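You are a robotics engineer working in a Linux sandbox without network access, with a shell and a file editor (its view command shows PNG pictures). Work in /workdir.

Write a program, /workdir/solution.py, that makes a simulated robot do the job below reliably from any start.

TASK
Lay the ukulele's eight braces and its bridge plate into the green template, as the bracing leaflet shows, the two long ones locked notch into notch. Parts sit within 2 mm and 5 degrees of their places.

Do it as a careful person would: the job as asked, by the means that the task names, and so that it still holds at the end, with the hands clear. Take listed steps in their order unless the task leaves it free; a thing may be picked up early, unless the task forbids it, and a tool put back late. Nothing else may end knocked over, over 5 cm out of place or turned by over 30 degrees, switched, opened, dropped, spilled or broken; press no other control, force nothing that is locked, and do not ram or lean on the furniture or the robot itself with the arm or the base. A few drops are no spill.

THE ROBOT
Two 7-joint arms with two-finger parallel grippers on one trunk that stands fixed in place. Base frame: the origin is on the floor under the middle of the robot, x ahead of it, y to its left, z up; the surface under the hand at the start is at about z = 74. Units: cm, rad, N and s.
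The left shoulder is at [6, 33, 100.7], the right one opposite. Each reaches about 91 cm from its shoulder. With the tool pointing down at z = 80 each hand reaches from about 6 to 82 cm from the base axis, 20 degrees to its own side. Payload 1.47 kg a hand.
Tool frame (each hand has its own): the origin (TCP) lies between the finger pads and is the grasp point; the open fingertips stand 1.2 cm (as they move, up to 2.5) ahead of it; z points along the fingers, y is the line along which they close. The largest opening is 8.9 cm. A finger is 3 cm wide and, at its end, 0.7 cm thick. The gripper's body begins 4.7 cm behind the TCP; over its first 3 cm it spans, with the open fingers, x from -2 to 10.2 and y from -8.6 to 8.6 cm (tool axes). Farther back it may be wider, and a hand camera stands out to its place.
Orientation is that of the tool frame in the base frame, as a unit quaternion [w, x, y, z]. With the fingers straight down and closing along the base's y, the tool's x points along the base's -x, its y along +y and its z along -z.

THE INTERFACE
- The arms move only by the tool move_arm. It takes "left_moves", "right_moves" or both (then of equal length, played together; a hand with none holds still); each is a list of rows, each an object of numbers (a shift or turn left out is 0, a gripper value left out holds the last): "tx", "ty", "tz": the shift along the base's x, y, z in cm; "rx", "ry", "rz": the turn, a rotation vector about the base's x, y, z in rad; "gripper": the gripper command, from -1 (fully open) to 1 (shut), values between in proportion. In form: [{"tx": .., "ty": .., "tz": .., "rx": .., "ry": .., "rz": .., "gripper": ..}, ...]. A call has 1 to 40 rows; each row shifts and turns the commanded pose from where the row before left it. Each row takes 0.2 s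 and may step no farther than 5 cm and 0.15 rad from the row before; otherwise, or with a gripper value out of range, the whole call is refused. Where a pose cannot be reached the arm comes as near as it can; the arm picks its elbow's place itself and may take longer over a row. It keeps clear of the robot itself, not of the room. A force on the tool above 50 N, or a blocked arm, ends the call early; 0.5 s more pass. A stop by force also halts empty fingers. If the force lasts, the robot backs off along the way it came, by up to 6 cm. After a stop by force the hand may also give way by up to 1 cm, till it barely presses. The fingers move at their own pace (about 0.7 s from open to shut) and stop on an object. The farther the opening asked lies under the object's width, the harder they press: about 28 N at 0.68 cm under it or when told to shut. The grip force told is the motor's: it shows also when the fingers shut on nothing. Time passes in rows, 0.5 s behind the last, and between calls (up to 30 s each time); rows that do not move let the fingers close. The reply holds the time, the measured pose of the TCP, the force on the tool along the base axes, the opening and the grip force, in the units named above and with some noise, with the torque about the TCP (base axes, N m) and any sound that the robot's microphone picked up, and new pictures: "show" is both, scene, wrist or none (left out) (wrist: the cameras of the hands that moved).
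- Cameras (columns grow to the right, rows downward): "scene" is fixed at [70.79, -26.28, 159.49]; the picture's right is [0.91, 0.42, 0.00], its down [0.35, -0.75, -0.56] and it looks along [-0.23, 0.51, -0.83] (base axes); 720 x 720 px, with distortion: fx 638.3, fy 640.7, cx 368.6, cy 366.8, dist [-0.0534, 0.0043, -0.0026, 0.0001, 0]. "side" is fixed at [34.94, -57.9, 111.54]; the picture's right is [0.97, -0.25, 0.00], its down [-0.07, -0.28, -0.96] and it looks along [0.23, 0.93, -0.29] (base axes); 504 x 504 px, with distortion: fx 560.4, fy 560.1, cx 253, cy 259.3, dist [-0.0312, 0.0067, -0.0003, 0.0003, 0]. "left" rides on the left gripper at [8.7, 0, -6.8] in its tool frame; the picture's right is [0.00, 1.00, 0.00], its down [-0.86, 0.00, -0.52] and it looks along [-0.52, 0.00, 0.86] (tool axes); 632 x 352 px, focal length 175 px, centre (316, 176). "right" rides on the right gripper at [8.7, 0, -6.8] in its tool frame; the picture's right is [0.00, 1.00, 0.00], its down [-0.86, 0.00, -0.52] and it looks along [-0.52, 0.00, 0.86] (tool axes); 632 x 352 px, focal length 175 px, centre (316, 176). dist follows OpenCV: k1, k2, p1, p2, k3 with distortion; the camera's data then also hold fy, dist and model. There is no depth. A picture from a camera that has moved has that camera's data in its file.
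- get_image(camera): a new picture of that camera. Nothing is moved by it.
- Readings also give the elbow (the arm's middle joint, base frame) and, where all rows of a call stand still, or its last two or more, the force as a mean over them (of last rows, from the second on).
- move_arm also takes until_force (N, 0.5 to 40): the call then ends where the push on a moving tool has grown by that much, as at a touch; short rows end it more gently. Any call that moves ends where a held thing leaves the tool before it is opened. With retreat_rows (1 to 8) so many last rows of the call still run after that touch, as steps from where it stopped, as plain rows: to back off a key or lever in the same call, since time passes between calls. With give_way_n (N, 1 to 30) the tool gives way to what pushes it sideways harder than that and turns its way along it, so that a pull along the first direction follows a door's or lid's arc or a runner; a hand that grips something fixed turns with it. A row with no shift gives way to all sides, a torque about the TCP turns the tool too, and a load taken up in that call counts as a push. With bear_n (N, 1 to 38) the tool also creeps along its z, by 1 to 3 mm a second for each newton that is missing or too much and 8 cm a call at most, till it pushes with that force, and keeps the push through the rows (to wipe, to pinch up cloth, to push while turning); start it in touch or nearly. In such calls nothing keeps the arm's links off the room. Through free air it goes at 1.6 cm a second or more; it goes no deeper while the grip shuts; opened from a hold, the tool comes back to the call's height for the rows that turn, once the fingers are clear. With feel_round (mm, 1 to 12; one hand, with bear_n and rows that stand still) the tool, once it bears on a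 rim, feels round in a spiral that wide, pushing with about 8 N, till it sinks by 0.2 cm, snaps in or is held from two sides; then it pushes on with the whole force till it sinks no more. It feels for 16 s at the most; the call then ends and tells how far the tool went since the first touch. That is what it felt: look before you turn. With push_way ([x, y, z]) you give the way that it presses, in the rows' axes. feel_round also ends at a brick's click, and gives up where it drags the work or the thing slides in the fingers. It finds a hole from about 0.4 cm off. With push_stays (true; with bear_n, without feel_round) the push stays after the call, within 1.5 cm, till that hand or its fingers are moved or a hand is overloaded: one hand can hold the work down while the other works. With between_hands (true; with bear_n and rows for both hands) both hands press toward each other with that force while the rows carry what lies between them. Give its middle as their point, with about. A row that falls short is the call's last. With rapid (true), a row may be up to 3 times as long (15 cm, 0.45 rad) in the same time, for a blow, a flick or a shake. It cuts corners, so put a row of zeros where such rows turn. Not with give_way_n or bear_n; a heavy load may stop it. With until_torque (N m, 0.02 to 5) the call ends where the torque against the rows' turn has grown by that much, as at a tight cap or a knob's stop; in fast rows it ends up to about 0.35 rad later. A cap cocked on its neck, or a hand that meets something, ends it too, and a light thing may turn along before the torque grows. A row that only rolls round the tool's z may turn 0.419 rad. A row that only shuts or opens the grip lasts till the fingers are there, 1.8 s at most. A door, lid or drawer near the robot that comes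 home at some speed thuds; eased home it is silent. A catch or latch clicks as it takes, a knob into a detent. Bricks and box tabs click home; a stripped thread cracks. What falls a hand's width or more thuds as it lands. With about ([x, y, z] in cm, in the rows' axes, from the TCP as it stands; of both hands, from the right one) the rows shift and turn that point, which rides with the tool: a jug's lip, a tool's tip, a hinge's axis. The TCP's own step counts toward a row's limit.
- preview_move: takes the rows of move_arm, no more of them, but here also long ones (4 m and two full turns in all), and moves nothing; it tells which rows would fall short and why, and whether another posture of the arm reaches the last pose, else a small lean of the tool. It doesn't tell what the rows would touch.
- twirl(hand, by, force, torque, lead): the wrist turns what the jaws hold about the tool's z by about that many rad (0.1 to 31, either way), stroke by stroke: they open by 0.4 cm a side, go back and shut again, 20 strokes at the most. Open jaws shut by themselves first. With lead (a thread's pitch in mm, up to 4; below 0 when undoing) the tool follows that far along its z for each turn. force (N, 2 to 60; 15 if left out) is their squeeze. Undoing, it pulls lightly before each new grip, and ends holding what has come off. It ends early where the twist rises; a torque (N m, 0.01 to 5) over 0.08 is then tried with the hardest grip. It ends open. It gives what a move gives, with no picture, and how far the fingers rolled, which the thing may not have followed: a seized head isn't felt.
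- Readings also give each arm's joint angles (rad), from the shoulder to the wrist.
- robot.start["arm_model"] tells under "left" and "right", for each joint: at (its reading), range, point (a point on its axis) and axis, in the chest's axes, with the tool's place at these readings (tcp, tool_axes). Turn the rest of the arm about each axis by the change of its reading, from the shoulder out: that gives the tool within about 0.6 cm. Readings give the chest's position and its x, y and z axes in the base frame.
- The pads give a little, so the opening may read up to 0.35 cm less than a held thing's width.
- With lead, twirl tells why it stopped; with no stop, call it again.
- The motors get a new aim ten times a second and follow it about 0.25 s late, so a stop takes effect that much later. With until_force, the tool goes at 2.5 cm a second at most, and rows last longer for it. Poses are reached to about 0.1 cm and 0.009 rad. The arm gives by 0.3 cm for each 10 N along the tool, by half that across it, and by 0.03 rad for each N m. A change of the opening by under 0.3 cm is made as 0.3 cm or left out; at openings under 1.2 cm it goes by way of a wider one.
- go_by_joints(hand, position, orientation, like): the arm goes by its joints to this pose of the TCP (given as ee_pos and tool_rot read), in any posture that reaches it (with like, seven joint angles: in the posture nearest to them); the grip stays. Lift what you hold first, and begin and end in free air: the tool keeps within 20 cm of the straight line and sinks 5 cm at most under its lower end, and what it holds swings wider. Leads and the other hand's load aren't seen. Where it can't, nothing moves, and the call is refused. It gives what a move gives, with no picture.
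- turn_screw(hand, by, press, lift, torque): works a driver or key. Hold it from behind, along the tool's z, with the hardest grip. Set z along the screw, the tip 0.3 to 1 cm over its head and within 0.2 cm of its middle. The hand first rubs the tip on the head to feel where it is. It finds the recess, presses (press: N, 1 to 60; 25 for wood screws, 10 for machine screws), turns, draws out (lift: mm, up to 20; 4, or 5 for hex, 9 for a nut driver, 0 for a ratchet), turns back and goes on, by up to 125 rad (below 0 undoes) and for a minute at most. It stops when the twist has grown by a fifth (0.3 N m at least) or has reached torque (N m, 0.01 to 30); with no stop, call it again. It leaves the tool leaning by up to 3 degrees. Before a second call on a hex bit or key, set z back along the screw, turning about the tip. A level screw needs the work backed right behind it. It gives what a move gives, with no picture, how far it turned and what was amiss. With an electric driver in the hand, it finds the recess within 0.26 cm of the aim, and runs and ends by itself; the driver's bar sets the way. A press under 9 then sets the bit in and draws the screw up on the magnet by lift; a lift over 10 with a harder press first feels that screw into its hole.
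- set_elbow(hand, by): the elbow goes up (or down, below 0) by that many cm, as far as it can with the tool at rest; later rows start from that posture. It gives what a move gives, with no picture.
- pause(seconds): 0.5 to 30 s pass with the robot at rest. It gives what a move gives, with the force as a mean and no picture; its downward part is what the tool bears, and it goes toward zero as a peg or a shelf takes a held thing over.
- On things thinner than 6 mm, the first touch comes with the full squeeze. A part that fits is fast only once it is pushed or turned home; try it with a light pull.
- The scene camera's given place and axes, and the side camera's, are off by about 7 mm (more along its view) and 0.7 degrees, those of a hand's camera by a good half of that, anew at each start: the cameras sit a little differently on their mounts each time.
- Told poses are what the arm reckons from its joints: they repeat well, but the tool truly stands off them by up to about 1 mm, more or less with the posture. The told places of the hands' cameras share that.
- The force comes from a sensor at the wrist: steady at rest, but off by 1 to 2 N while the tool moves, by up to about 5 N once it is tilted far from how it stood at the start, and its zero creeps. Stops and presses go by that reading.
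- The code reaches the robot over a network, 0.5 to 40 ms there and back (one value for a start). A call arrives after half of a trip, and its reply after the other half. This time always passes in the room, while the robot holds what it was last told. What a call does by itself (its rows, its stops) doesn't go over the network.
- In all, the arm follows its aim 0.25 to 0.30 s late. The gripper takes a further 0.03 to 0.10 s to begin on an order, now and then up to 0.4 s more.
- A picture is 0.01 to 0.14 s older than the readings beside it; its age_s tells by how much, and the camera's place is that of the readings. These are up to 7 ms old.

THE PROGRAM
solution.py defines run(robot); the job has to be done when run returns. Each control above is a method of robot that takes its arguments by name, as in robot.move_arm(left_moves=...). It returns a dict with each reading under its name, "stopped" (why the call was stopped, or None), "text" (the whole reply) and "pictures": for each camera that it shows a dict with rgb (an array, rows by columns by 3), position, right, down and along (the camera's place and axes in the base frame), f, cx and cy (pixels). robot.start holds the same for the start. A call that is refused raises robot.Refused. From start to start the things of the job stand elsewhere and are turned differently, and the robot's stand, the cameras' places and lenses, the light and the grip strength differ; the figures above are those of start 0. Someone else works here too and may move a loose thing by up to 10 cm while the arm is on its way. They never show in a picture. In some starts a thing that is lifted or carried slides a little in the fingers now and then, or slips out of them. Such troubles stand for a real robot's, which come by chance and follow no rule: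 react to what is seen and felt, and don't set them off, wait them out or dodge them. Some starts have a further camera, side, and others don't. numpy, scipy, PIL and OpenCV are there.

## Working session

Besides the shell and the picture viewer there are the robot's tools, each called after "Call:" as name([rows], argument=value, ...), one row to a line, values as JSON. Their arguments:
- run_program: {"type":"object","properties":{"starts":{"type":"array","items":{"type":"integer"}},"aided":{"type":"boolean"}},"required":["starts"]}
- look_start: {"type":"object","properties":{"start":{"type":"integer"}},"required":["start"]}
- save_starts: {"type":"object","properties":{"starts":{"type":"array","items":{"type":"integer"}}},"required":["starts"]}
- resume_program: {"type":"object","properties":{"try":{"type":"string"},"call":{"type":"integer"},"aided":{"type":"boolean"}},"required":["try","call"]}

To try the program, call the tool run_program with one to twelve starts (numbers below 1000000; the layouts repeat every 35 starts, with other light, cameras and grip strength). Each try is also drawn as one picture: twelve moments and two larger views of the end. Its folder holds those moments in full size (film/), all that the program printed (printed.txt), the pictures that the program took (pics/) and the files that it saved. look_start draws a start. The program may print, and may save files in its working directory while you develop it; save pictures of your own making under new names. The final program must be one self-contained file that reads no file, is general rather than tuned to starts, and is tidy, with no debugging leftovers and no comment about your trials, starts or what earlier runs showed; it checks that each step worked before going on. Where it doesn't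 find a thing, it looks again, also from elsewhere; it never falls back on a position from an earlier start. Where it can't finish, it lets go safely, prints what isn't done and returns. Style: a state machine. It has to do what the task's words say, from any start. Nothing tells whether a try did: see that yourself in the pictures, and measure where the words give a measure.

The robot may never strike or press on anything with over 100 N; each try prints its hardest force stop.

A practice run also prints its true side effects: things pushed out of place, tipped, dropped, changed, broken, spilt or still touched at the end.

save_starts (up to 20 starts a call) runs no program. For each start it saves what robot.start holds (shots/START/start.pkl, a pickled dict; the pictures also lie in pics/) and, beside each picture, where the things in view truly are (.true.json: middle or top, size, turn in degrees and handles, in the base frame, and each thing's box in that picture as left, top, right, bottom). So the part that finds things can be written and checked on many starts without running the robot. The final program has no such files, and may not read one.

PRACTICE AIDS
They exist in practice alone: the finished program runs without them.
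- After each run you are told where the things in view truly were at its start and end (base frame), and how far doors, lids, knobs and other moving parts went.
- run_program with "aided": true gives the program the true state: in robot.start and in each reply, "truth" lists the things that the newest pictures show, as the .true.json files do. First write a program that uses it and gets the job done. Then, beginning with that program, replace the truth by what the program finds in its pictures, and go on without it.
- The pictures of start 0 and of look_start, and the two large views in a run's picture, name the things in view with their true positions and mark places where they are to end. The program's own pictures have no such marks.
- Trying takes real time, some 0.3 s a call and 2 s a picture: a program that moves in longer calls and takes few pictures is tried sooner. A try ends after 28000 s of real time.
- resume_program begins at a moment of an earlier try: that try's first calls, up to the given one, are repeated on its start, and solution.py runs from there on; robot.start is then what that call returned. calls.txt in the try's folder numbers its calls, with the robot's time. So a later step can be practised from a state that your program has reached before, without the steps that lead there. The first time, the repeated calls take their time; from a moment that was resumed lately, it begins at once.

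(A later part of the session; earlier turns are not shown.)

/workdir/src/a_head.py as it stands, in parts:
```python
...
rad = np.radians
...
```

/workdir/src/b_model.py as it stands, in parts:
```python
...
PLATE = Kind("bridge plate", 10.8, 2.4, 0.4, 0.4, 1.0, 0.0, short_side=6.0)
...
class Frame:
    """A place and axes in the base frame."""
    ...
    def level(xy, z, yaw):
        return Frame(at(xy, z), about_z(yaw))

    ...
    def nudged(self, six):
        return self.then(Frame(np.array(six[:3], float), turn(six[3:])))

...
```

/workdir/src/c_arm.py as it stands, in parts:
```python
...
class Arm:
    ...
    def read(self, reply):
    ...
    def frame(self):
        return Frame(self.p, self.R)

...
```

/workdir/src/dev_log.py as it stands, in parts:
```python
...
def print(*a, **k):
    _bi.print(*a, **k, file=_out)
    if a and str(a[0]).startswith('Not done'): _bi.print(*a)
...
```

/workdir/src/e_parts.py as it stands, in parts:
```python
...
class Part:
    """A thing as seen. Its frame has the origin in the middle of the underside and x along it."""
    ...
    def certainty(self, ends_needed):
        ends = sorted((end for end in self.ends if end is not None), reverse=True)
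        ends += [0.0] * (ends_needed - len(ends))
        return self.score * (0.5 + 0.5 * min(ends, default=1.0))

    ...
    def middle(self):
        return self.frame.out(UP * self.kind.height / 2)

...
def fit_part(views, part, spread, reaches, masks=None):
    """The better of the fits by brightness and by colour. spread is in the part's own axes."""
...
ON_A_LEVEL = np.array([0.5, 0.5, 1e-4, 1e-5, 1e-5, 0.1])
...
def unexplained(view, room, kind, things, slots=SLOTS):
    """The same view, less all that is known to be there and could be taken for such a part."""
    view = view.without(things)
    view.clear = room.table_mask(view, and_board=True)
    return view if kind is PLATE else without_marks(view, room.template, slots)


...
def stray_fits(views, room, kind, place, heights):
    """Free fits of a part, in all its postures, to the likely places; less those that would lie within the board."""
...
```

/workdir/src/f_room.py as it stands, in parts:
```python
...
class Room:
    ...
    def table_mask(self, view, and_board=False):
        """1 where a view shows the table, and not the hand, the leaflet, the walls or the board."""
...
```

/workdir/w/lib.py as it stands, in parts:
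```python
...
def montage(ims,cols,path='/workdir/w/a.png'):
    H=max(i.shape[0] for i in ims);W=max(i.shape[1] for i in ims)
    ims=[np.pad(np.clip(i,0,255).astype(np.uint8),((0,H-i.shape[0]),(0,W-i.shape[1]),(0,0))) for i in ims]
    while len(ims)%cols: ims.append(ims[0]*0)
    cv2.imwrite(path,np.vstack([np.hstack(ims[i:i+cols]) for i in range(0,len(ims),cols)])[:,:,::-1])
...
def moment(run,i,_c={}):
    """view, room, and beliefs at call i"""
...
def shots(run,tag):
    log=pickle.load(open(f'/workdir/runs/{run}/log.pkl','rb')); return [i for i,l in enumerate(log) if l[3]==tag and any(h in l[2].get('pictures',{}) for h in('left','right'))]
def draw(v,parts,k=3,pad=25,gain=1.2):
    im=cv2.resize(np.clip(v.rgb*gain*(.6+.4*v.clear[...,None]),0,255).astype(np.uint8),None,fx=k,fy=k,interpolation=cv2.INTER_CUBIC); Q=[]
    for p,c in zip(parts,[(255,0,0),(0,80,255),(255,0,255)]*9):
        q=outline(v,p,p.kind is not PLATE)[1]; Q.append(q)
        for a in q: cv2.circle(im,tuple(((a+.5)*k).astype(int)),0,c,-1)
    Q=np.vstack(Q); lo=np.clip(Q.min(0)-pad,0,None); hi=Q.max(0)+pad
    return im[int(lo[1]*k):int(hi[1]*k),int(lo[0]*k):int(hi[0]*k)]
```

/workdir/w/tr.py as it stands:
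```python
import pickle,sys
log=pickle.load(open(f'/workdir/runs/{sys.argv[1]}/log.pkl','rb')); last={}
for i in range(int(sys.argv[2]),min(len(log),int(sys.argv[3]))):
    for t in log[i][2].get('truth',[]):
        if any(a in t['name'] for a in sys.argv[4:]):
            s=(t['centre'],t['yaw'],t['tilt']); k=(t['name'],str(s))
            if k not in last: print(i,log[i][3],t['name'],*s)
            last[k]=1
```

Call:
run_program(starts=[36,37,38,39,40,41,42,43,44,45,46,47], aided=true)

```text
start 36: the program ran to its end; ended at 522 s after 268 calls; force stops 0; side effects: none; picture: runs/027_start36/film.png
truly, at the start (base frame, cm): lower cross brace middle [66.9, 58.4, 74.7], turned 2.0 degrees; upper cross brace middle [60.4, 55.0, 74.7], turned 2.0 degrees; transverse bar middle [56.6, 51.8, 74.8], turned -3.0 degrees; neck brace middle [61.6, 47.5, 74.4], turned -9.0 degrees; long tone bar middle [74.4, -10.1, 74.6], turned 85.0 degrees; short tone bar middle [36.6, 5.1, 74.6], turned -138.0 degrees; finger brace middle [36.3, 17.3, 74.5], turned 21.0 degrees; finger brace middle [47.0, -8.8, 74.5], turned 41.0 degrees; bridge plate middle [57.3, -6.6, 75.0], turned -1.0 degrees; plate rest middle [57.3, -6.6, 74.4], turned -91.0 degrees; white plug middle [52.0, -18.4, 74.5], turned 90.0 degrees; white plug middle [52.0, -22.6, 74.5], turned 90.0 degrees; white lead middle [62.0, -20.5, 74.2]; yellow plug middle [48.9, -32.0, 74.5], turned 0.0 degrees; yellow plug middle [53.1, -32.0, 74.5], turned 0.0 degrees
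truly, at the end (base frame, cm): lower cross brace middle [63.4, 24.2, 76.6], turned -45.0 degrees; upper cross brace middle [60.6, 24.2, 76.6], turned -135.0 degrees; transverse bar middle [62.0, 36.7, 76.6], turned 0.0 degrees; neck brace middle [62.1, 39.4, 76.2], turned 0.0 degrees; long tone bar middle [61.7, 14.7, 76.5], turned 166.0 degrees; short tone bar middle [61.5, 11.3, 76.4], turned -14.0 degrees; finger brace middle [69.4, 21.8, 76.4], turned -135.0 degrees; finger brace middle [54.6, 21.8, 76.4], turned 135.0 degrees; bridge plate middle [62.0, 19.9, 76.1], turned -90.0 degrees; yellow lead middle [51.0, -41.0, 74.2]; yellow plug middle [48.9, -32.0, 74.5], turned 0.0 degrees; yellow plug middle [53.1, -32.0, 74.5], turned 0.0 degrees; white plug middle [52.0, -22.6, 74.5], turned 90.0 degrees; white plug middle [52.0, -18.4, 74.5], turned 90.0 degrees; bracing leaflet middle [87.2, 25.7, 87.3], turned -88.0 degrees; white lead middle [62.0, -20.5, 74.2]

start 37: the program ran to its end; ended at 511 s after 269 calls; force stops 0; side effects: none; picture: runs/027_start37/film.png
truly, at the start (base frame, cm): lower cross brace middle [67.1, 59.0, 74.7], turned 8.0 degrees; upper cross brace middle [52.4, 55.0, 74.7], turned 0.0 degrees; transverse bar middle [60.4, 50.7, 74.8], turned 3.0 degrees; neck brace middle [50.6, 45.6, 74.4], turned 11.0 degrees; long tone bar middle [48.4, -0.3, 74.6], turned -9.0 degrees; short tone bar middle [55.9, -6.2, 74.6], turned -167.0 degrees; finger brace middle [57.5, 4.6, 74.5], turned 12.0 degrees; finger brace middle [73.6, -14.8, 74.5], turned 53.0 degrees; bridge plate middle [68.4, -0.5, 75.0], turned -2.0 degrees; white plug middle [52.0, -18.4, 74.5], turned 90.0 degrees; plate rest middle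 [68.4, -0.5, 74.4], turned -92.0 degrees; white plug middle [52.0, -22.6, 74.5], turned 90.0 degrees; white lead middle [62.0, -20.4, 74.2]
truly, at the end (base frame, cm): lower cross brace middle [63.4, 24.3, 76.6], turned -45.0 degrees; upper cross brace middle [60.6, 24.2, 76.6], turned -135.0 degrees; transverse bar middle [62.1, 36.8, 76.6], turned 0.0 degrees; neck brace middle [61.9, 39.5, 76.2], turned 0.0 degrees; long tone bar middle [61.7, 14.7, 76.5], turned -14.0 degrees; short tone bar middle [61.5, 11.3, 76.4], turned -14.0 degrees; finger brace middle [69.4, 21.8, 76.4], turned 45.0 degrees; finger brace middle [54.6, 21.8, 76.4], turned 135.0 degrees; bridge plate middle [62.1, 19.9, 76.1], turned -90.0 degrees; yellow lead middle [51.1, -41.0, 74.2]; yellow plug middle [48.9, -31.9, 74.5], turned 0.0 degrees; yellow plug middle [53.1, -31.9, 74.5], turned 0.0 degrees; white plug middle [52.0, -22.6, 74.5], turned 90.0 degrees; white plug middle [52.0, -18.4, 74.5], turned 90.0 degrees; bracing leaflet middle [86.6, 24.9, 87.3], turned -88.0 degrees; white lead middle [62.0, -20.4, 74.2]

start 38: the program ran to its end; ended at 557 s after 293 calls; force stops 0; side effects: none; picture: runs/027_start38/film.png
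truly, at the start (base frame, cm): lower cross brace middle [60.7, 57.1, 74.7], turned -2.0 degrees; upper cross brace middle [59.8, 53.9, 74.7], turned 3.0 degrees; transverse bar middle [59.0, 47.1, 74.8], turned -5.0 degrees; neck brace middle [59.5, 61.0, 74.4], turned 1.0 degrees; long tone bar middle [38.6, 8.3, 74.6], turned -92.0 degrees; short tone bar middle [70.6, 1.4, 74.6], turned 130.0 degrees; finger brace middle [53.0, 1.1, 74.5], turned 106.0 degrees; finger brace middle [60.2, 2.4, 74.5], turned 99.0 degrees; bridge plate middle [64.5, -9.1, 75.0], turned 0.0 degrees; white plug middle [52.0, -18.4, 74.5], turned 90.0 degrees; white plug middle [52.0, -22.6, 74.5], turned 90.0 degrees; plate rest middle [64.5, -9.1, 74.4], turned -90.0 degrees; white lead middle [62.0, -20.5, 74.2]; yellow plug middle [48.9, -32.0, 74.5], turned 0.0 degrees; yellow plug middle [53.1, -32.0, 74.5], turned 0.0 degrees
truly, at the end (base frame, cm): lower cross brace middle [63.4, 24.2, 76.6], turned -45.0 degrees; upper cross brace middle [60.6, 24.2, 76.6], turned -135.0 degrees; transverse bar middle [62.0, 36.7, 76.6], turned 0.0 degrees; neck brace middle [62.1, 39.4, 76.2], turned 0.0 degrees; long tone bar middle [61.7, 14.7, 76.5], turned -14.0 degrees; short tone bar middle [61.5, 11.3, 76.4], turned 166.0 degrees; finger brace middle [69.4, 21.8, 76.4], turned -135.0 degrees; finger brace middle [54.6, 21.8, 76.4], turned 135.0 degrees; bridge plate middle [62.0, 19.9, 76.1], turned -90.0 degrees; yellow lead middle [51.0, -41.0, 74.2]; yellow plug middle [48.9, -32.0, 74.5], turned 0.0 degrees; yellow plug middle [53.1, -32.0, 74.5], turned 0.0 degrees; white plug middle [52.0, -22.6, 74.5], turned 90.0 degrees; white plug middle [52.0, -18.4, 74.5], turned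 90.0 degrees; bracing leaflet middle [87.8, 24.8, 87.3], turned -91.0 degrees; white lead middle [62.0, -20.5, 74.2]

start 39: the program ran to its end; ended at 486 s after 267 calls; force stops 0; side effects: none; picture: runs/027_start39/film.png
truly, at the start (base frame, cm): lower cross brace middle [57.7, 60.1, 74.7], turned 0.0 degrees; upper cross brace middle [60.3, 54.1, 74.7], turned 0.0 degrees; transverse bar middle [62.2, 50.0, 74.8], turned -2.0 degrees; neck brace middle [54.4, 45.9, 74.4], turned 0.0 degrees; long tone bar middle [50.9, 1.1, 74.6], turned -20.0 degrees; short tone bar middle [44.4, 20.7, 74.6], turned 100.0 degrees; finger brace middle [63.9, -2.2, 74.5], turned 67.0 degrees; finger brace middle [52.3, -9.4, 74.5], turned -100.0 degrees; bridge plate middle [71.3, -2.8, 75.0], turned -8.0 degrees; white plug middle [52.0, -18.4, 74.5], turned 90.0 degrees; white plug middle [52.0, -22.6, 74.5], turned 90.0 degrees; white lead middle [62.0, -20.5, 74.2]; plate rest middle [71.3, -2.8, 74.4], turned -98.0 degrees; yellow plug middle [48.9, -32.0, 74.5], turned 0.0 degrees; yellow plug middle [53.1, -32.0, 74.5], turned 0.0 degrees; yellow lead middle [51.0, -41.0, 74.2]
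truly, at the end (base frame, cm): lower cross brace middle [63.4, 24.2, 76.6], turned -45.0 degrees; upper cross brace middle [60.6, 24.2, 76.6], turned -135.0 degrees; transverse bar middle [62.1, 36.7, 76.6], turned 0.0 degrees; neck brace middle [62.1, 39.4, 76.2], turned 0.0 degrees; long tone bar middle [61.7, 14.7, 76.5], turned -14.0 degrees; short tone bar middle [61.5, 11.3, 76.4], turned 166.0 degrees; finger brace middle [54.6, 21.9, 76.4], turned 135.0 degrees; finger brace middle [69.4, 21.8, 76.4], turned 45.0 degrees; bridge plate middle [62.0, 19.9, 76.1], turned -90.0 degrees; yellow lead middle [51.0, -41.0, 74.2]; yellow plug middle [48.9, -32.0, 74.5], turned 0.0 degrees; yellow plug middle [53.1, -32.0, 74.5], turned 0.0 degrees; white plug middle [52.0, -22.6, 74.5], turned 90.0 degrees; white plug middle [52.0, -18.4, 74.5], turned 90.0 degrees; bracing leaflet middle [86.5, 19.0, 87.3], turned -89.0 degrees; white lead middle [62.0, -20.5, 74.2]

start 40: the program ran to its end; ended at 452 s after 250 calls; force stops 0; side effects: none; picture: runs/027_start40/film.png
truly, at the start (base frame, cm): lower cross brace middle [68.6, 59.4, 74.7], turned -10.0 degrees; upper cross brace middle [62.9, 53.9, 74.7], turned 1.0 degrees; transverse bar middle [61.0, 50.7, 74.8], turned 0.0 degrees; neck brace middle [67.5, 46.4, 74.4], turned -17.0 degrees; long tone bar middle [38.3, 11.6, 74.6], turned -3.0 degrees; short tone bar middle [34.8, -6.0, 74.6], turned 156.0 degrees; finger brace middle [54.5, -2.2, 74.5], turned -68.0 degrees; finger brace middle [53.3, -8.3, 74.5], turned -25.0 degrees; bridge plate middle [72.9, -5.8, 75.0], turned 31.0 degrees; white plug middle [52.0, -18.4, 74.5], turned 90.0 degrees; white plug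 middle [52.0, -22.6, 74.5], turned 90.0 degrees; white lead middle [62.0, -20.4, 74.2]; plate rest middle [72.9, -5.8, 74.4], turned -59.0 degrees
truly, at the end (base frame, cm): lower cross brace middle [63.4, 24.2, 76.6], turned -45.0 degrees; upper cross brace middle [60.6, 24.2, 76.6], turned -135.0 degrees; transverse bar middle [62.0, 36.8, 76.6], turned 0.0 degrees; neck brace middle [62.0, 39.4, 76.2], turned 0.0 degrees; long tone bar middle [61.7, 14.8, 76.5], turned -14.0 degrees; short tone bar middle [61.5, 11.3, 76.4], turned 166.0 degrees; finger brace middle [69.4, 21.9, 76.4], turned 45.0 degrees; finger brace middle [54.6, 21.9, 76.4], turned -45.0 degrees; bridge plate middle [62.1, 19.9, 76.1], turned -90.0 degrees; yellow lead middle [51.1, -41.0, 74.2]; yellow plug middle [48.9, -31.9, 74.5], turned 0.0 degrees; yellow plug middle [53.1, -31.9, 74.5], turned 0.0 degrees; white plug middle [52.0, -22.6, 74.5], turned 90.0 degrees; white plug middle [52.0, -18.4, 74.5], turned 90.0 degrees; bracing leaflet middle [87.7, 24.0, 87.3], turned -91.0 degrees; white lead middle [62.0, -20.4, 74.2]

start 41: the program ran to its end; ended at 652 s after 335 calls; force stops 0; side effects: none; picture: runs/027_start41/film.png
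truly, at the start (base frame, cm): lower cross brace middle [77.2, 54.0, 74.7], turned 4.0 degrees; upper cross brace middle [53.7, 53.6, 74.7], turned 0.0 degrees; transverse bar middle [60.8, 49.9, 74.8], turned 1.0 degrees; neck brace middle [56.3, 45.4, 74.4], turned -11.0 degrees; long tone bar middle [45.6, -14.5, 74.6], turned -11.0 degrees; short tone bar middle [87.7, -7.5, 74.6], turned -96.0 degrees; finger brace middle [41.7, 7.7, 74.5], turned 103.0 degrees; finger brace middle [49.3, -1.9, 74.5], turned -66.0 degrees; bridge plate middle [65.5, -8.4, 75.0], turned -26.0 degrees; white plug middle [52.0, -18.4, 74.5], turned 90.0 degrees; white plug middle [52.0, -22.6, 74.5], turned 90.0 degrees; plate rest middle [65.5, -8.4, 74.4], turned -116.0 degrees; white lead middle [62.0, -20.5, 74.2]; yellow plug middle [48.9, -32.0, 74.5], turned 0.0 degrees; yellow plug middle [53.1, -32.0, 74.5], turned 0.0 degrees
truly, at the end (base frame, cm): lower cross brace middle [63.4, 24.2, 76.6], turned -45.0 degrees; upper cross brace middle [60.6, 24.2, 76.6], turned -135.0 degrees; transverse bar middle [62.1, 36.7, 76.6], turned 0.0 degrees; neck brace middle [62.1, 39.4, 76.2], turned 0.0 degrees; long tone bar middle [61.7, 14.7, 76.5], turned -14.0 degrees; short tone bar middle [61.5, 11.3, 76.4], turned 165.0 degrees; finger brace middle [69.4, 21.8, 76.4], turned -135.0 degrees; finger brace middle [54.6, 21.9, 76.4], turned -45.0 degrees; bridge plate middle [62.1, 19.9, 76.1], turned -90.0 degrees; yellow lead middle [51.0, -41.0, 74.2]; yellow plug middle [48.9, -32.0, 74.5], turned 0.0 degrees; yellow plug middle [53.1, -32.0, 74.5], turned 0.0 degrees; white plug middle [52.0, -22.6, 74.5], turned 90.0 degrees; white plug middle [52.0, -18.4, 74.5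], turned 90.0 degrees; bracing leaflet middle [87.2, 23.3, 87.3], turned -87.0 degrees; white lead middle [62.0, -20.5, 74.2]

start 42: the program ran to its end; ended at 549 s after 304 calls; force stops 0; side effects: none; picture: runs/027_start42/film.png
truly, at the start (base frame, cm): lower cross brace middle [65.0, 62.7, 74.7], turned 179.0 degrees; upper cross brace middle [52.0, 59.7, 74.7], turned 180.0 degrees; transverse bar middle [40.5, 43.8, 74.8], turned 37.0 degrees; neck brace middle [58.7, 52.6, 74.4], turned -27.0 degrees; long tone bar middle [38.8, 8.6, 74.6], turned -27.0 degrees; short tone bar middle [74.0, -0.3, 74.6], turned 140.0 degrees; finger brace middle [49.4, 7.9, 74.5], turned 108.0 degrees; finger brace middle [51.3, 3.0, 74.5], turned 158.0 degrees; bridge plate middle [64.9, 4.0, 75.0], turned -3.0 degrees; white plug middle [52.0, -13.4, 74.5], turned 90.0 degrees; plate rest middle [64.9, 4.0, 74.4], turned -93.0 degrees; white plug middle [52.0, -17.6, 74.5], turned 90.0 degrees; white lead middle [62.0, -15.4, 74.2]; yellow plug middle [48.9, -26.9, 74.5], turned 0.0 degrees; yellow plug middle [53.1, -26.9, 74.5], turned 0.0 degrees; yellow lead middle [51.1, -36.0, 74.2]
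truly, at the end (base frame, cm): lower cross brace middle [63.4, 29.2, 76.6], turned -45.0 degrees; upper cross brace middle [60.5, 29.2, 76.6], turned -135.0 degrees; transverse bar middle [62.0, 41.8, 76.6], turned 0.0 degrees; neck brace middle [62.0, 44.5, 76.2], turned 0.0 degrees; long tone bar middle [61.6, 19.8, 76.5], turned -14.0 degrees; short tone bar middle [61.5, 16.3, 76.4], turned 166.0 degrees; finger brace middle [54.6, 26.9, 76.4], turned -45.0 degrees; finger brace middle [69.4, 26.9, 76.4], turned -135.0 degrees; bridge plate middle [62.0, 24.9, 76.1], turned -90.0 degrees; yellow lead middle [51.1, -36.0, 74.2]; yellow plug middle [48.9, -26.9, 74.5], turned 0.0 degrees; yellow plug middle [53.1, -26.9, 74.5], turned 0.0 degrees; white plug middle [52.0, -17.6, 74.5], turned 90.0 degrees; bracing leaflet middle [86.1, 27.6, 87.3], turned -91.0 degrees; white plug middle [52.0, -13.4, 74.5], turned 90.0 degrees; white lead middle [62.0, -15.4, 74.2]

start 43: the program ran to its end; ended at 517 s after 263 calls; force stops 0; side effects: none; picture: runs/027_start43/film.png
truly, at the start (base frame, cm): lower cross brace middle [49.8, 57.5, 74.7], turned -2.0 degrees; upper cross brace middle [63.7, 53.9, 74.7], turned -2.0 degrees; transverse bar middle [60.9, 50.5, 74.8], turned -1.0 degrees; neck brace middle [67.0, 45.4, 74.4], turned -1.0 degrees; long tone bar middle [70.0, -2.3, 74.6], turned -89.0 degrees; short tone bar middle [53.5, -2.8, 74.6], turned -166.0 degrees; finger brace middle [63.1, 0.0, 74.5], turned -34.0 degrees; finger brace middle [57.4, 4.5, 74.5], turned -11.0 degrees; bridge plate middle [64.4, -9.4, 75.0], turned -22.0 degrees; white plug middle [52.0, -18.4, 74.5], turned 90.0 degrees; plate rest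 middle [64.4, -9.4, 74.4], turned -112.0 degrees; white plug middle [52.0, -22.6, 74.5], turned 90.0 degrees; white lead middle [62.0, -20.5, 74.2]; yellow plug middle [48.9, -32.0, 74.5], turned 0.0 degrees; yellow plug middle [53.1, -32.0, 74.5], turned 0.0 degrees
truly, at the end (base frame, cm): lower cross brace middle [63.5, 24.3, 76.6], turned -45.0 degrees; upper cross brace middle [60.6, 24.3, 76.6], turned -135.0 degrees; transverse bar middle [62.1, 36.7, 76.6], turned 0.0 degrees; neck brace middle [62.1, 39.4, 76.2], turned 0.0 degrees; long tone bar middle [61.7, 14.7, 76.5], turned -14.0 degrees; short tone bar middle [61.5, 11.3, 76.4], turned -14.0 degrees; finger brace middle [54.6, 21.9, 76.4], turned -45.0 degrees; finger brace middle [69.4, 21.8, 76.4], turned 45.0 degrees; bridge plate middle [62.1, 19.9, 76.1], turned -90.0 degrees; yellow lead middle [51.0, -41.0, 74.2]; yellow plug middle [48.9, -32.0, 74.5], turned 0.0 degrees; yellow plug middle [53.1, -32.0, 74.5], turned 0.0 degrees; white plug middle [52.0, -22.6, 74.5], turned 90.0 degrees; white plug middle [52.0, -18.4, 74.5], turned 90.0 degrees; bracing leaflet middle [87.6, 29.8, 87.3], turned -90.0 degrees; white lead middle [62.0, -20.5, 74.2]

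start 44: the program ran to its end; ended at 534 s after 276 calls; force stops 0; side effects: none; picture: runs/027_start44/film.png
truly, at the start (base frame, cm): lower cross brace middle [70.9, 61.2, 74.7], turned -176.0 degrees; upper cross brace middle [60.5, 54.1, 74.7], turned -4.0 degrees; transverse bar middle [58.1, 50.5, 74.8], turned -4.0 degrees; neck brace middle [59.8, 46.2, 74.4], turned -10.0 degrees; long tone bar middle [40.2, 0.4, 74.6], turned 94.0 degrees; short tone bar middle [64.6, -4.4, 74.6], turned -87.0 degrees; finger brace middle [55.5, -9.8, 74.5], turned 42.0 degrees; finger brace middle [74.9, -2.1, 74.5], turned 169.0 degrees; bridge plate middle [80.9, -2.8, 75.0], turned -13.0 degrees; white plug middle [52.0, -18.4, 74.5], turned 90.0 degrees; white plug middle [52.0, -22.6, 74.5], turned 90.0 degrees; white lead middle [62.0, -20.4, 74.2]; yellow plug middle [48.9, -31.9, 74.5], turned 0.0 degrees; yellow plug middle [53.1, -31.9, 74.5], turned 0.0 degrees; plate rest middle [80.9, -2.8, 74.4], turned -103.0 degrees
truly, at the end (base frame, cm): lower cross brace middle [63.4, 24.2, 76.6], turned -45.0 degrees; upper cross brace middle [60.5, 24.2, 76.6], turned -135.0 degrees; transverse bar middle [62.0, 36.7, 76.6], turned 0.0 degrees; neck brace middle [62.1, 39.5, 76.2], turned 0.0 degrees; long tone bar middle [61.6, 14.7, 76.5], turned 166.0 degrees; short tone bar middle [61.5, 11.4, 76.4], turned -14.0 degrees; finger brace middle [69.4, 21.8, 76.4], turned -135.0 degrees; finger brace middle [54.6, 21.9, 76.4], turned 135.0 degrees; bridge plate middle [61.9, 20.0, 76.1], turned -90.0 degrees; yellow lead middle [51.1, -41.0, 74.2]; yellow plug middle [48.9, -31.9, 74.5], turned 0.0 degrees; yellow plug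 middle [53.1, -31.9, 74.5], turned 0.0 degrees; white plug middle [52.0, -22.6, 74.5], turned 90.0 degrees; bracing leaflet middle [85.9, 25.9, 87.3], turned -89.0 degrees; white plug middle [52.0, -18.4, 74.5], turned 90.0 degrees; white lead middle [62.0, -20.4, 74.2]

start 45: the program ran to its end; ended at 557 s after 285 calls; force stops 0; side effects: none; picture: runs/027_start45/film.png
truly, at the start (base frame, cm): lower cross brace middle [59.8, 59.1, 74.7], turned -6.0 degrees; upper cross brace middle [63.2, 54.8, 74.7], turned 5.0 degrees; transverse bar middle [59.5, 50.7, 74.8], turned -1.0 degrees; neck brace middle [56.6, 46.5, 74.4], turned -5.0 degrees; long tone bar middle [45.8, 2.5, 74.6], turned 14.0 degrees; short tone bar middle [46.0, 23.4, 74.6], turned -84.0 degrees; finger brace middle [65.7, 2.6, 74.5], turned 29.0 degrees; finger brace middle [74.9, 4.1, 74.5], turned -173.0 degrees; bridge plate middle [68.5, -7.7, 75.0], turned 2.0 degrees; white plug middle [52.0, -18.4, 74.5], turned 90.0 degrees; white plug middle [52.0, -22.6, 74.5], turned 90.0 degrees; plate rest middle [68.5, -7.7, 74.4], turned -88.0 degrees; white lead middle [62.0, -20.4, 74.2]; yellow plug middle [48.9, -31.9, 74.5], turned 0.0 degrees; yellow plug middle [53.1, -31.9, 74.5], turned 0.0 degrees
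truly, at the end (base frame, cm): lower cross brace middle [63.4, 24.2, 76.6], turned -45.0 degrees; upper cross brace middle [60.6, 24.2, 76.6], turned -135.0 degrees; transverse bar middle [62.1, 36.7, 76.6], turned 0.0 degrees; neck brace middle [62.0, 39.5, 76.2], turned 0.0 degrees; long tone bar middle [61.7, 14.8, 76.5], turned 166.0 degrees; short tone bar middle [61.5, 11.3, 76.4], turned -14.0 degrees; finger brace middle [69.4, 21.9, 76.4], turned -135.0 degrees; finger brace middle [54.6, 21.9, 76.4], turned -46.0 degrees; bridge plate middle [62.0, 19.9, 76.1], turned -90.0 degrees; yellow lead middle [51.1, -41.0, 74.2]; yellow plug middle [48.9, -31.9, 74.5], turned 0.0 degrees; yellow plug middle [53.1, -31.9, 74.5], turned 0.0 degrees; white plug middle [52.0, -22.6, 74.5], turned 90.0 degrees; white plug middle [52.0, -18.4, 74.5], turned 90.0 degrees; bracing leaflet middle [88.3, 27.7, 87.3], turned -90.0 degrees; white lead middle [62.0, -20.4, 74.2]

start 46: the program ran to its end; ended at 812 s after 368 calls; force stops 0; side effects: none; picture: runs/027_start46/film.png
truly, at the start (base frame, cm): lower cross brace middle [67.1, 62.8, 74.7], turned 0.0 degrees; upper cross brace middle [62.3, 59.2, 74.7], turned -4.0 degrees; transverse bar middle [53.8, 55.1, 74.8], turned 3.0 degrees; neck brace middle [60.6, 65.9, 74.4], turned -174.0 degrees; long tone bar middle [55.4, 7.7, 74.6], turned 16.0 degrees; short tone bar middle [41.9, 3.3, 74.6], turned -131.0 degrees; finger brace middle [56.3, -6.9, 74.5], turned 134.0 degrees; finger brace middle [44.8, 28.8, 74.5], turned 161.0 degrees; bridge plate middle [69.0, 2.7, 75.0], turned 28.0 degrees; white plug middle [52.0, -13.4, 74.5], turned 90.0 degrees; white plug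 middle [52.0, -17.6, 74.5], turned 90.0 degrees; plate rest middle [69.0, 2.7, 74.4], turned -62.0 degrees; white lead middle [62.0, -15.5, 74.2]; yellow plug middle [48.9, -27.0, 74.5], turned 0.0 degrees; yellow plug middle [53.1, -27.0, 74.5], turned 0.0 degrees
truly, at the end (base frame, cm): lower cross brace middle [63.4, 29.2, 76.6], turned -45.0 degrees; upper cross brace middle [60.6, 29.2, 76.6], turned -135.0 degrees; transverse bar middle [62.1, 41.7, 76.6], turned 0.0 degrees; neck brace middle [62.1, 44.4, 76.2], turned -180.0 degrees; long tone bar middle [55.4, 7.7, 74.6], turned 16.0 degrees; short tone bar middle [41.9, 3.3, 74.6], turned -131.0 degrees; finger brace middle [56.3, -6.9, 74.5], turned 134.0 degrees; finger brace middle [44.8, 28.8, 74.5], turned 161.0 degrees; bridge plate middle [71.2, 7.0, 74.9], turned 47.0 degrees; yellow lead middle [51.0, -36.0, 74.2]; yellow plug middle [48.9, -27.0, 74.5], turned 0.0 degrees; yellow plug middle [53.1, -27.0, 74.5], turned 0.0 degrees; white plug middle [52.0, -17.6, 74.5], turned 90.0 degrees; bracing leaflet middle [85.6, 21.5, 87.3], turned -90.0 degrees; white plug middle [52.0, -13.4, 74.5], turned 90.0 degrees; white lead middle [62.0, -15.5, 74.2]
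Not done: could not get a hold on the bridge plate. Not laid: bridge plate, long tone bar, short tone bar, finger brace, finger brace

start 47: the program ran to its end; ended at 562 s after 293 calls; force stops 0; side effects: none; picture: runs/027_start47/film.png
truly, at the start (base frame, cm): lower cross brace middle [64.2, 59.5, 74.7], turned 3.0 degrees; upper cross brace middle [64.4, 54.9, 74.7], turned -7.0 degrees; transverse bar middle [60.5, 50.4, 74.8], turned -2.0 degrees; neck brace middle [56.4, 46.4, 74.4], turned 8.0 degrees; long tone bar middle [49.7, -10.5, 74.6], turned -175.0 degrees; short tone bar middle [43.1, 7.4, 74.6], turned 130.0 degrees; finger brace middle [75.3, -7.1, 74.5], turned 25.0 degrees; finger brace middle [65.9, -9.3, 74.5], turned -13.0 degrees; bridge plate middle [57.6, -1.2, 75.0], turned -29.0 degrees; plate rest middle [57.6, -1.2, 74.4], turned -119.0 degrees; white plug middle [52.0, -18.4, 74.5], turned 90.0 degrees; white plug middle [52.0, -22.6, 74.5], turned 90.0 degrees; white lead middle [62.0, -20.4, 74.2]; yellow plug middle [48.9, -31.9, 74.5], turned 0.0 degrees; yellow plug middle [53.1, -31.9, 74.5], turned 0.0 degrees
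truly, at the end (base frame, cm): lower cross brace middle [63.4, 24.2, 76.6], turned -45.0 degrees; upper cross brace middle [60.6, 24.2, 76.6], turned -135.0 degrees; transverse bar middle [62.0, 36.8, 76.6], turned 0.0 degrees; neck brace middle [62.0, 39.5, 76.2], turned 0.0 degrees; long tone bar middle [61.7, 14.7, 76.5], turned -14.0 degrees; short tone bar middle [61.5, 11.3, 76.4], turned 166.0 degrees; finger brace middle [54.5, 21.8, 76.4], turned 135.0 degrees; finger brace middle [69.4, 21.9, 76.4], turned 45.0 degrees; bridge plate middle [61.9, 19.9, 76.1], turned -90.0 degrees; yellow lead middle [51.1, -41.0, 74.2]; yellow plug middle [48.9, -31.9, 74.5], turned 0.0 degrees; yellow plug middle [53.1, -31.9, 74.5], turned 0.0 degrees; white plug middle [52.0, -22.6, 74.5], turned 90.0 degrees; white plug middle [52.0, -18.4, 74.5], turned 90.0 degrees; bracing leaflet middle [87.1, 27.2, 87.3], turned -89.0 degrees; white lead middle [62.0, -20.4, 74.2]
```

```bash
cd /workdir; python3 w/sum.py 027 22 | cut -c1-260
```

```text
== 027_start36 ALL SEATED
> 29 take_stock None ok ok ok ok ok SEEN long ton 0.4 0.0 -0.1 yaw0 tilt 0;  <set_> ok ok SEEN finger b -0.0 0.4 -0.0 yaw-0 tilt 0;  <set_> ok ok iiiiiiiii
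== 027_start37 ALL SEATED
> 29 take_stock None ok ok ok ok ok ok ok  <set_> ok SEEN finger b -0.1 0.3 0.0 yaw-1 tilt 0;  <set_> ok iiiiiiiii
== 027_start38 ALL SEATED
> 29 take_stock None ok A..R -0.05 -0.28 0.64 F2,-0,4 | W -0.04 -0.18 0.64 F2,-3,4 | W -0.06 -0.10 0.65 F2,-2,2 | W -0.05 -0.41 0.65 F2,2,3 | W -0.02 -0.57 0.67 F2,2,3 | 
> 80 withdraw upper cros  <set_> PRESS -0.02
ok 
> 121 drag neck brace down [ 0.01 -0.23 -0.1 ] N8.6 n6.6 n7.3 DRAG [-1.9 -3.5  0. ] [-1.8 -3.2 -0.1] [1.01 2.56 7.31]
ok ok  <set_> ok ok ok ok ok iiiiiiiii
== 027_start39 ALL SEATED
> 29 take_stock None  <set_> ok ok ok ok off [0.1 0. ] 0.63 down [ 0.    0.1  -0.32]  <set_> ok ok ok ok ok iiiiiiiii
== 027_start40 ALL SEATED
> 29 take_stock None ok ok ok ok down [ 0.16  0.12 -0.29]  <set_> ok ok ok ok ok iiiiiiiii
== 027_start41 ALL SEATED
> 37 take_stock None SEEN lower cr 0.3 -0.0 -0.0 yaw-0 tilt 0; ok ok ok ok  <set_> ok ok 
> 191 drag short tone N8.1 n-0.2 DRAG [ -5.4 -10.7   0. ] [-0.8 -1.6 -0.9] [-1.57 -0.56 -0.25]
off [ 0.8 -0.5] 0.5 SEEN short to 0.2 -0.5 -0.3 yaw12 tilt 90; 
> 202 drag short tone down [-0.03  0.08 -0.58]  <miss> 
> 206 examine short tone POSTURES 0.27 0.89 0.20 0.37 TRUE [88.0, -8.1, 74.3] -93.0 90 FOUND  lying [88.  -8.2 74.3] 86 0 0.89 
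SEEN short to 0.1 -0.1 0.0 yaw1 tilt 90; 
> 210 drag short tone down [-0.14 -0.22 -0.08] N8.1 n6.3 n6.4 n6.3 DRAG [-13.9  -1.5   0. ] [-5.  -0.6 -0. ] [ 1.29 -0.2   6.35]
SEEN short to 0.3 -0.3 0.0 yaw0 tilt 90;  <set_> SEEN short to -0.1 -0.1 0.0 yaw0 tilt 90; 
> 239 hand_over short tone MET True 0.59 [0.7  0.36 0.38]  <set_> 
> 256 examine short tone POSTURES 1.00 0.49 0.47 0.46 TRUE [38.9, -0.3, 74.6] -180.0 0 F 
ok WRONG WIDTH 0.0
 <miss> 
> 285 examine finger bra POSTURES 1.00 0.76 0.68 0.81 TRUE [35.0, 8.0, 74.5] 133.0 0 TRUE [49.3, -1.9, 74.5] -66.0 0 F F 
ok ok iiiiiiiii
== 027_start42 ALL SEATED
> 29 take_stock None ok ok ok ok ok ok  <set_> ok STOP 196 align row 16 (left hand): the held thing left the tool
 <drop> 
> 198 examine finger bra TRUE [61.5, 22.7, 76.5] -173.0 90 TRUE [51.3, 3.0, 74.5] 158.0 0 F FOUND stray lying [61.5 22.6 76.6] -174 8 1.0 
SEEN finger b -0.0 -0.1 -0.1 yaw1 tilt 90;  <set_> 
> 215 examine finger bra POSTURES 0.70 1.00 0.38 0.84 TRUE [57.3, 4.8, 74.3] -173.0 90 TRUE [51.3, 3.0, 74.5] 158.0 0 F FOUND  lying [57.2  4.7 74.4] -173 0 1.0 
PRESS -0.04
PRESS 0.00
ok SEEN finger b -0.4 -0.2 -0.1 yaw-0 tilt 90; 
> 252 hand_over finger bra MET True 0.6 [0.07 1.65 0.11]  <set_> 
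> 273 examine finger bra POSTURES 1.00 0.70 0.69 0.70 TRUE [42.1, 1.6, 74.5] 0.0 0 TRUE [69.4, 26.9, 76.4] -135.0 0 F 
ok iiiiiiiii
== 027_start43 ALL SEATED
> 25 take_stock None ok ok 
> 75 drag neck brace N9.1 n8.0 DRAG [1.3 1.5 0. ] [ 1.4  1.3 -0.1] [-1.69 -2.78  8.04]
ok ok  <set_> off [ 0.  -0.1] 0.67 ok ok ok  <set_> ok ok iiiiiiiii
== 027_start44 ALL SEATED
> 29 take_stock None  <set_> ok ok ok ok down [-0.05  0.02 -0.2 ]  <set_> off [0.5 0. ] 0.84 ok ok ok ok  <set_> ok iiiiiiiii
== 027_start45 ALL SEATED
> 29 take_stock None ok ok ok ok  <set_> ok ok ok ok SEEN finger b 0.3 0.2 -0.0 yaw-0 tilt 0; 
> 226 drag finger bra down [-0.2  -0.03  0.06] N7.9 n3.8 DRAG [-5.4 -2.7  0. ] [-1.5 -0.9 -0.4] [ 1.91 -0.4   3.75]
off [-0.7 -0.7] 0.33 
> 238 examine finger bra POSTURES 1.00 0.69 0.71 0.76 TRUE [69.4, 21.9, 76.4] -135.0 0 TRUE [75.1, 4.1, 74.5] -173.0 0 F 
SEEN finger b -0.4 -0.2 -0.0 yaw2 tilt 0;  <set_> ok iiiiiiiii
== 027_start46 BAD [('bridge plate', ([71.2, 7.0, 74.9], 47.0, 14)), ('long tone bar', ([55.4, 7.7, 74.6], 16.0, 0)), ('short tone bar', ([41.9, 3.3, 74.6], -131.0, 0)), ('finger brace', ([44.8, 28.8, 74.5], 161.0, 0)), ('finger brace', ([44.8, 28.8, 74.5], 16
> 25 take_stock None ok ok 
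> 79 drag neck brace N8.9 n8.1 n8.6 DRAG [-2.2 -3.3  0. ] [-1.9 -3.2 -0.1] [1.4  2.32 8.63]
ok ok STOP 133 align row 5 (left hand): the held thing left the tool
 <drop> 
> 135 examine bridge pla POSTURES 0.86 0.21 TRUE [71.1, 6.5, 74.9] 44.0 13 F 
SEEN bridge p -0.3 0.0 0.7 yaw-1 tilt 13; 
> 140 drag bridge pla down [-0.14  0.17  1.07]  <miss> 
> 144 examine bridge pla POSTURES 0.85 0.20 TRUE [70.9, 6.6, 74.9] 44.0 14 F 
off [-0.2  0.1] 0.54 SEEN bridge p 0.0 -0.1 0.7 yaw-3 tilt 14; 
> 156 drag bridge pla down [-0.03  0.39  1.13]  <miss> 
> 159 examine bridge pla POSTURES 0.85 0.22 TRUE [70.9, 6.7, 74.9] 44.0 14 F 
off [-0.2 -0.5] 0.82 SEEN bridge p -0.0 0.5 0.7 yaw4 tilt 14; 
> 167 drag bridge pla down [ 0.19 -0.    0.99]  <miss> 
> 171 examine bridge pla POSTURES 0.85 0.21 TRUE [70.9, 6.7, 74.9] 44.0 14 F 
off [ 0.3 -0.2] 0.47 
> 178 examine bridge pla POSTURES 0.84 0.22 TRUE [70.9, 6.7, 74.9] 44.0 14 F 
off [0.2 0.3] 0.54 SEEN bridge p -0.5 0.2 0.7 yaw4 tilt 14; 
> 188 drag bridge pla down [-0.34  0.13  1.04]  <miss> 
> 192 examine bridge pla POSTURES 0.82 0.21 TRUE [71.1, 6.7, 74.9] 45.0 14 F 
SEEN bridge p -0.3 0.1 0.7 yaw1 tilt 14; 
> 203 drag bridge pla down [0.08 0.33 0.85]  <miss> 
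> 207 examine bridge pla POSTURES 0.79 0.21 TRUE [70.9, 6.6, 74.9] 45.0 13 F 
...36 more
== 027_start47 ALL SEATED
> 29 take_stock None  <set_> ok ok ok A -0.63 -0.10 0.86 F-1,0,1 | 
> 128 withdraw transverse  <set_> PRESS -0.02
off [0.9 0. ] 1.0 ok off [ 0.1 -0. ] 0.62 ok ok ok  <set_> ok SEEN finger b 0.0 0.3 -0.0 yaw-0 tilt 0;  <set_> ok iiiiiiiii
```

```bash
cd /workdir; python3 w/tr.py 027_start46 128 400 "plate" | head -12; python3 w/tr.py 027_start38 66 82 "upper"; python3 w/tr.py 027_start47 118 134 "transv"; python3 - <<'E'
exec(open('/workdir/w/lib.py').read())
run='027_start46'
I=[i for i in shots(run,'examine') if 135<=i<=140]; ms=[moment(run,i) for i in I]; m=ms[-1]
p=Part(PLATE,Frame.level((71.1,6.5),m.room.table,rad(44+90)))
ims=[]
for x in ms:
    fs=[fit_part([x.view],Part(PLATE,p.frame.nudged([0,0,0,0,0,w])),ON_A_LEVEL,(5,3,2),[m.room.table_mask(x.view)]) for w in (0,np.pi)]
    f=max(fs,key=lambda f:f.certainty(1)); print(f.middle.round(2),np.degrees(f.frame.yaw).round(),f.certainty(1)); ims.append(draw(x.view,[f],k=3,pad=35))
things=[q for q in m.loose if q.kind is not PLATE]+list(m.laid.values())
for th in (things,things+[m.rest]):
  fits=list(stray_fits([unexplained(x.view,m.room,PLATE,th) for x in ms],m.room,PLATE,p.middle,m.room.table+np.arange(.6,4.5,.6)))
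  print([(f.middle.round(2),np.degrees(np.arccos(f.frame.axes[2,2])).round(),round(f.certainty(1),2)) for f in fits])
montage(ims,3)
E
```

```text
128 take bridge plate [69.0, 2.7, 75.0] 28.0 0
128 take plate rest [69.0, 2.7, 74.4] -62.0 0
131 take bridge plate [69.0, 2.7, 75.0] 29.0 0
131 take plate rest [68.9, 2.7, 74.4] -62.0 0
132 take bridge plate [68.9, 2.7, 76.9] 29.0 0
132 take plate rest [68.8, 2.7, 74.4] -62.0 0
133 align bridge plate [71.1, 6.5, 74.9] 44.0 13
143 drag bridge plate [71.0, 6.6, 74.9] 44.0 14
144 missed bridge plate [70.9, 6.6, 74.9] 44.0 14
158 drag bridge plate [70.9, 6.7, 75.0] 45.0 11
159 missed bridge plate [70.9, 6.7, 74.9] 44.0 14
169 drag bridge plate [70.9, 6.7, 74.9] 44.0 13
66 lock upper cross brace [61.1, 24.8, 79.5] -136.0 15
67 lock upper cross brace [60.9, 24.7, 79.2] -136.0 15
68 lock upper cross brace [60.9, 24.7, 78.6] -136.0 14
70 lock upper cross brace [60.9, 24.6, 78.5] -137.0 14
72 lock upper cross brace [60.7, 24.8, 78.5] -136.0 8
73 lock upper cross brace [60.5, 24.7, 78.5] -136.0 8
74 lock upper cross brace [60.3, 24.4, 78.4] -136.0 8
75 lock upper cross brace [60.4, 24.6, 77.5] -136.0 3
76 lock upper cross brace [60.4, 24.6, 77.3] -136.0 1
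77 lock upper cross brace [60.5, 24.5, 77.3] -136.0 1
78 lock upper cross brace [60.6, 24.4, 77.3] -136.0 0
79 lock upper cross brace [60.3, 24.7, 77.3] -136.0 1
80 lock upper cross brace [60.2, 24.8, 77.3] -136.0 1
81 withdraw upper cross brace [60.2, 24.9, 79.8] -136.0 1
118 press transverse bar [60.5, 50.4, 74.8] -2.0 0
123 take transverse bar [60.5, 50.4, 76.8] -2.0 0
124 align transverse bar [62.0, 36.7, 79.9] 0.0 0
125 insert transverse bar [62.3, 36.6, 78.1] 0.0 10
126 insert transverse bar [62.3, 36.7, 77.8] 0.0 10
127 insert transverse bar [62.3, 36.6, 77.5] 0.0 10
128 insert transverse bar [62.3, 37.6, 77.4] -1.0 10
129 withdraw transverse bar [62.3, 37.7, 79.8] 0.0 10
130 set_aside transverse bar [45.8, 45.3, 76.8] 30.0 1
131 set_aside transverse bar [45.8, 45.2, 75.6] 30.0 1
132 set_aside transverse bar [45.8, 45.3, 74.8] 30.0 0
[71.08  6.66 74.22] 135.0 1.0
[71.24  6.99 74.22] 130.0 0.9659090909090909
[70.46  6.42 74.22] 139.0 0.5797101449275361
[(array([71.05,  6.57, 74.88]), np.float64(14.0), 0.79), (array([71.04,  6.57, 74.9 ]), np.float64(15.0), 0.8), (array([71.04,  6.57, 74.9 ]), np.float64(15.0), 0.81), (array([71.05,  6.57, 74.89]), np.float64(14.0), 0.86)]
[(array([71.05,  6.57, 74.88]), np.float64(14.0), 0.79), (array([71.04,  6.57, 74.9 ]), np.float64(15.0), 0.81), (array([71.04,  6.57, 74.89]), np.float64(15.0), 0.83), (array([71.05,  6.57, 74.88]), np.float64(14.0), 0.8)]
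```

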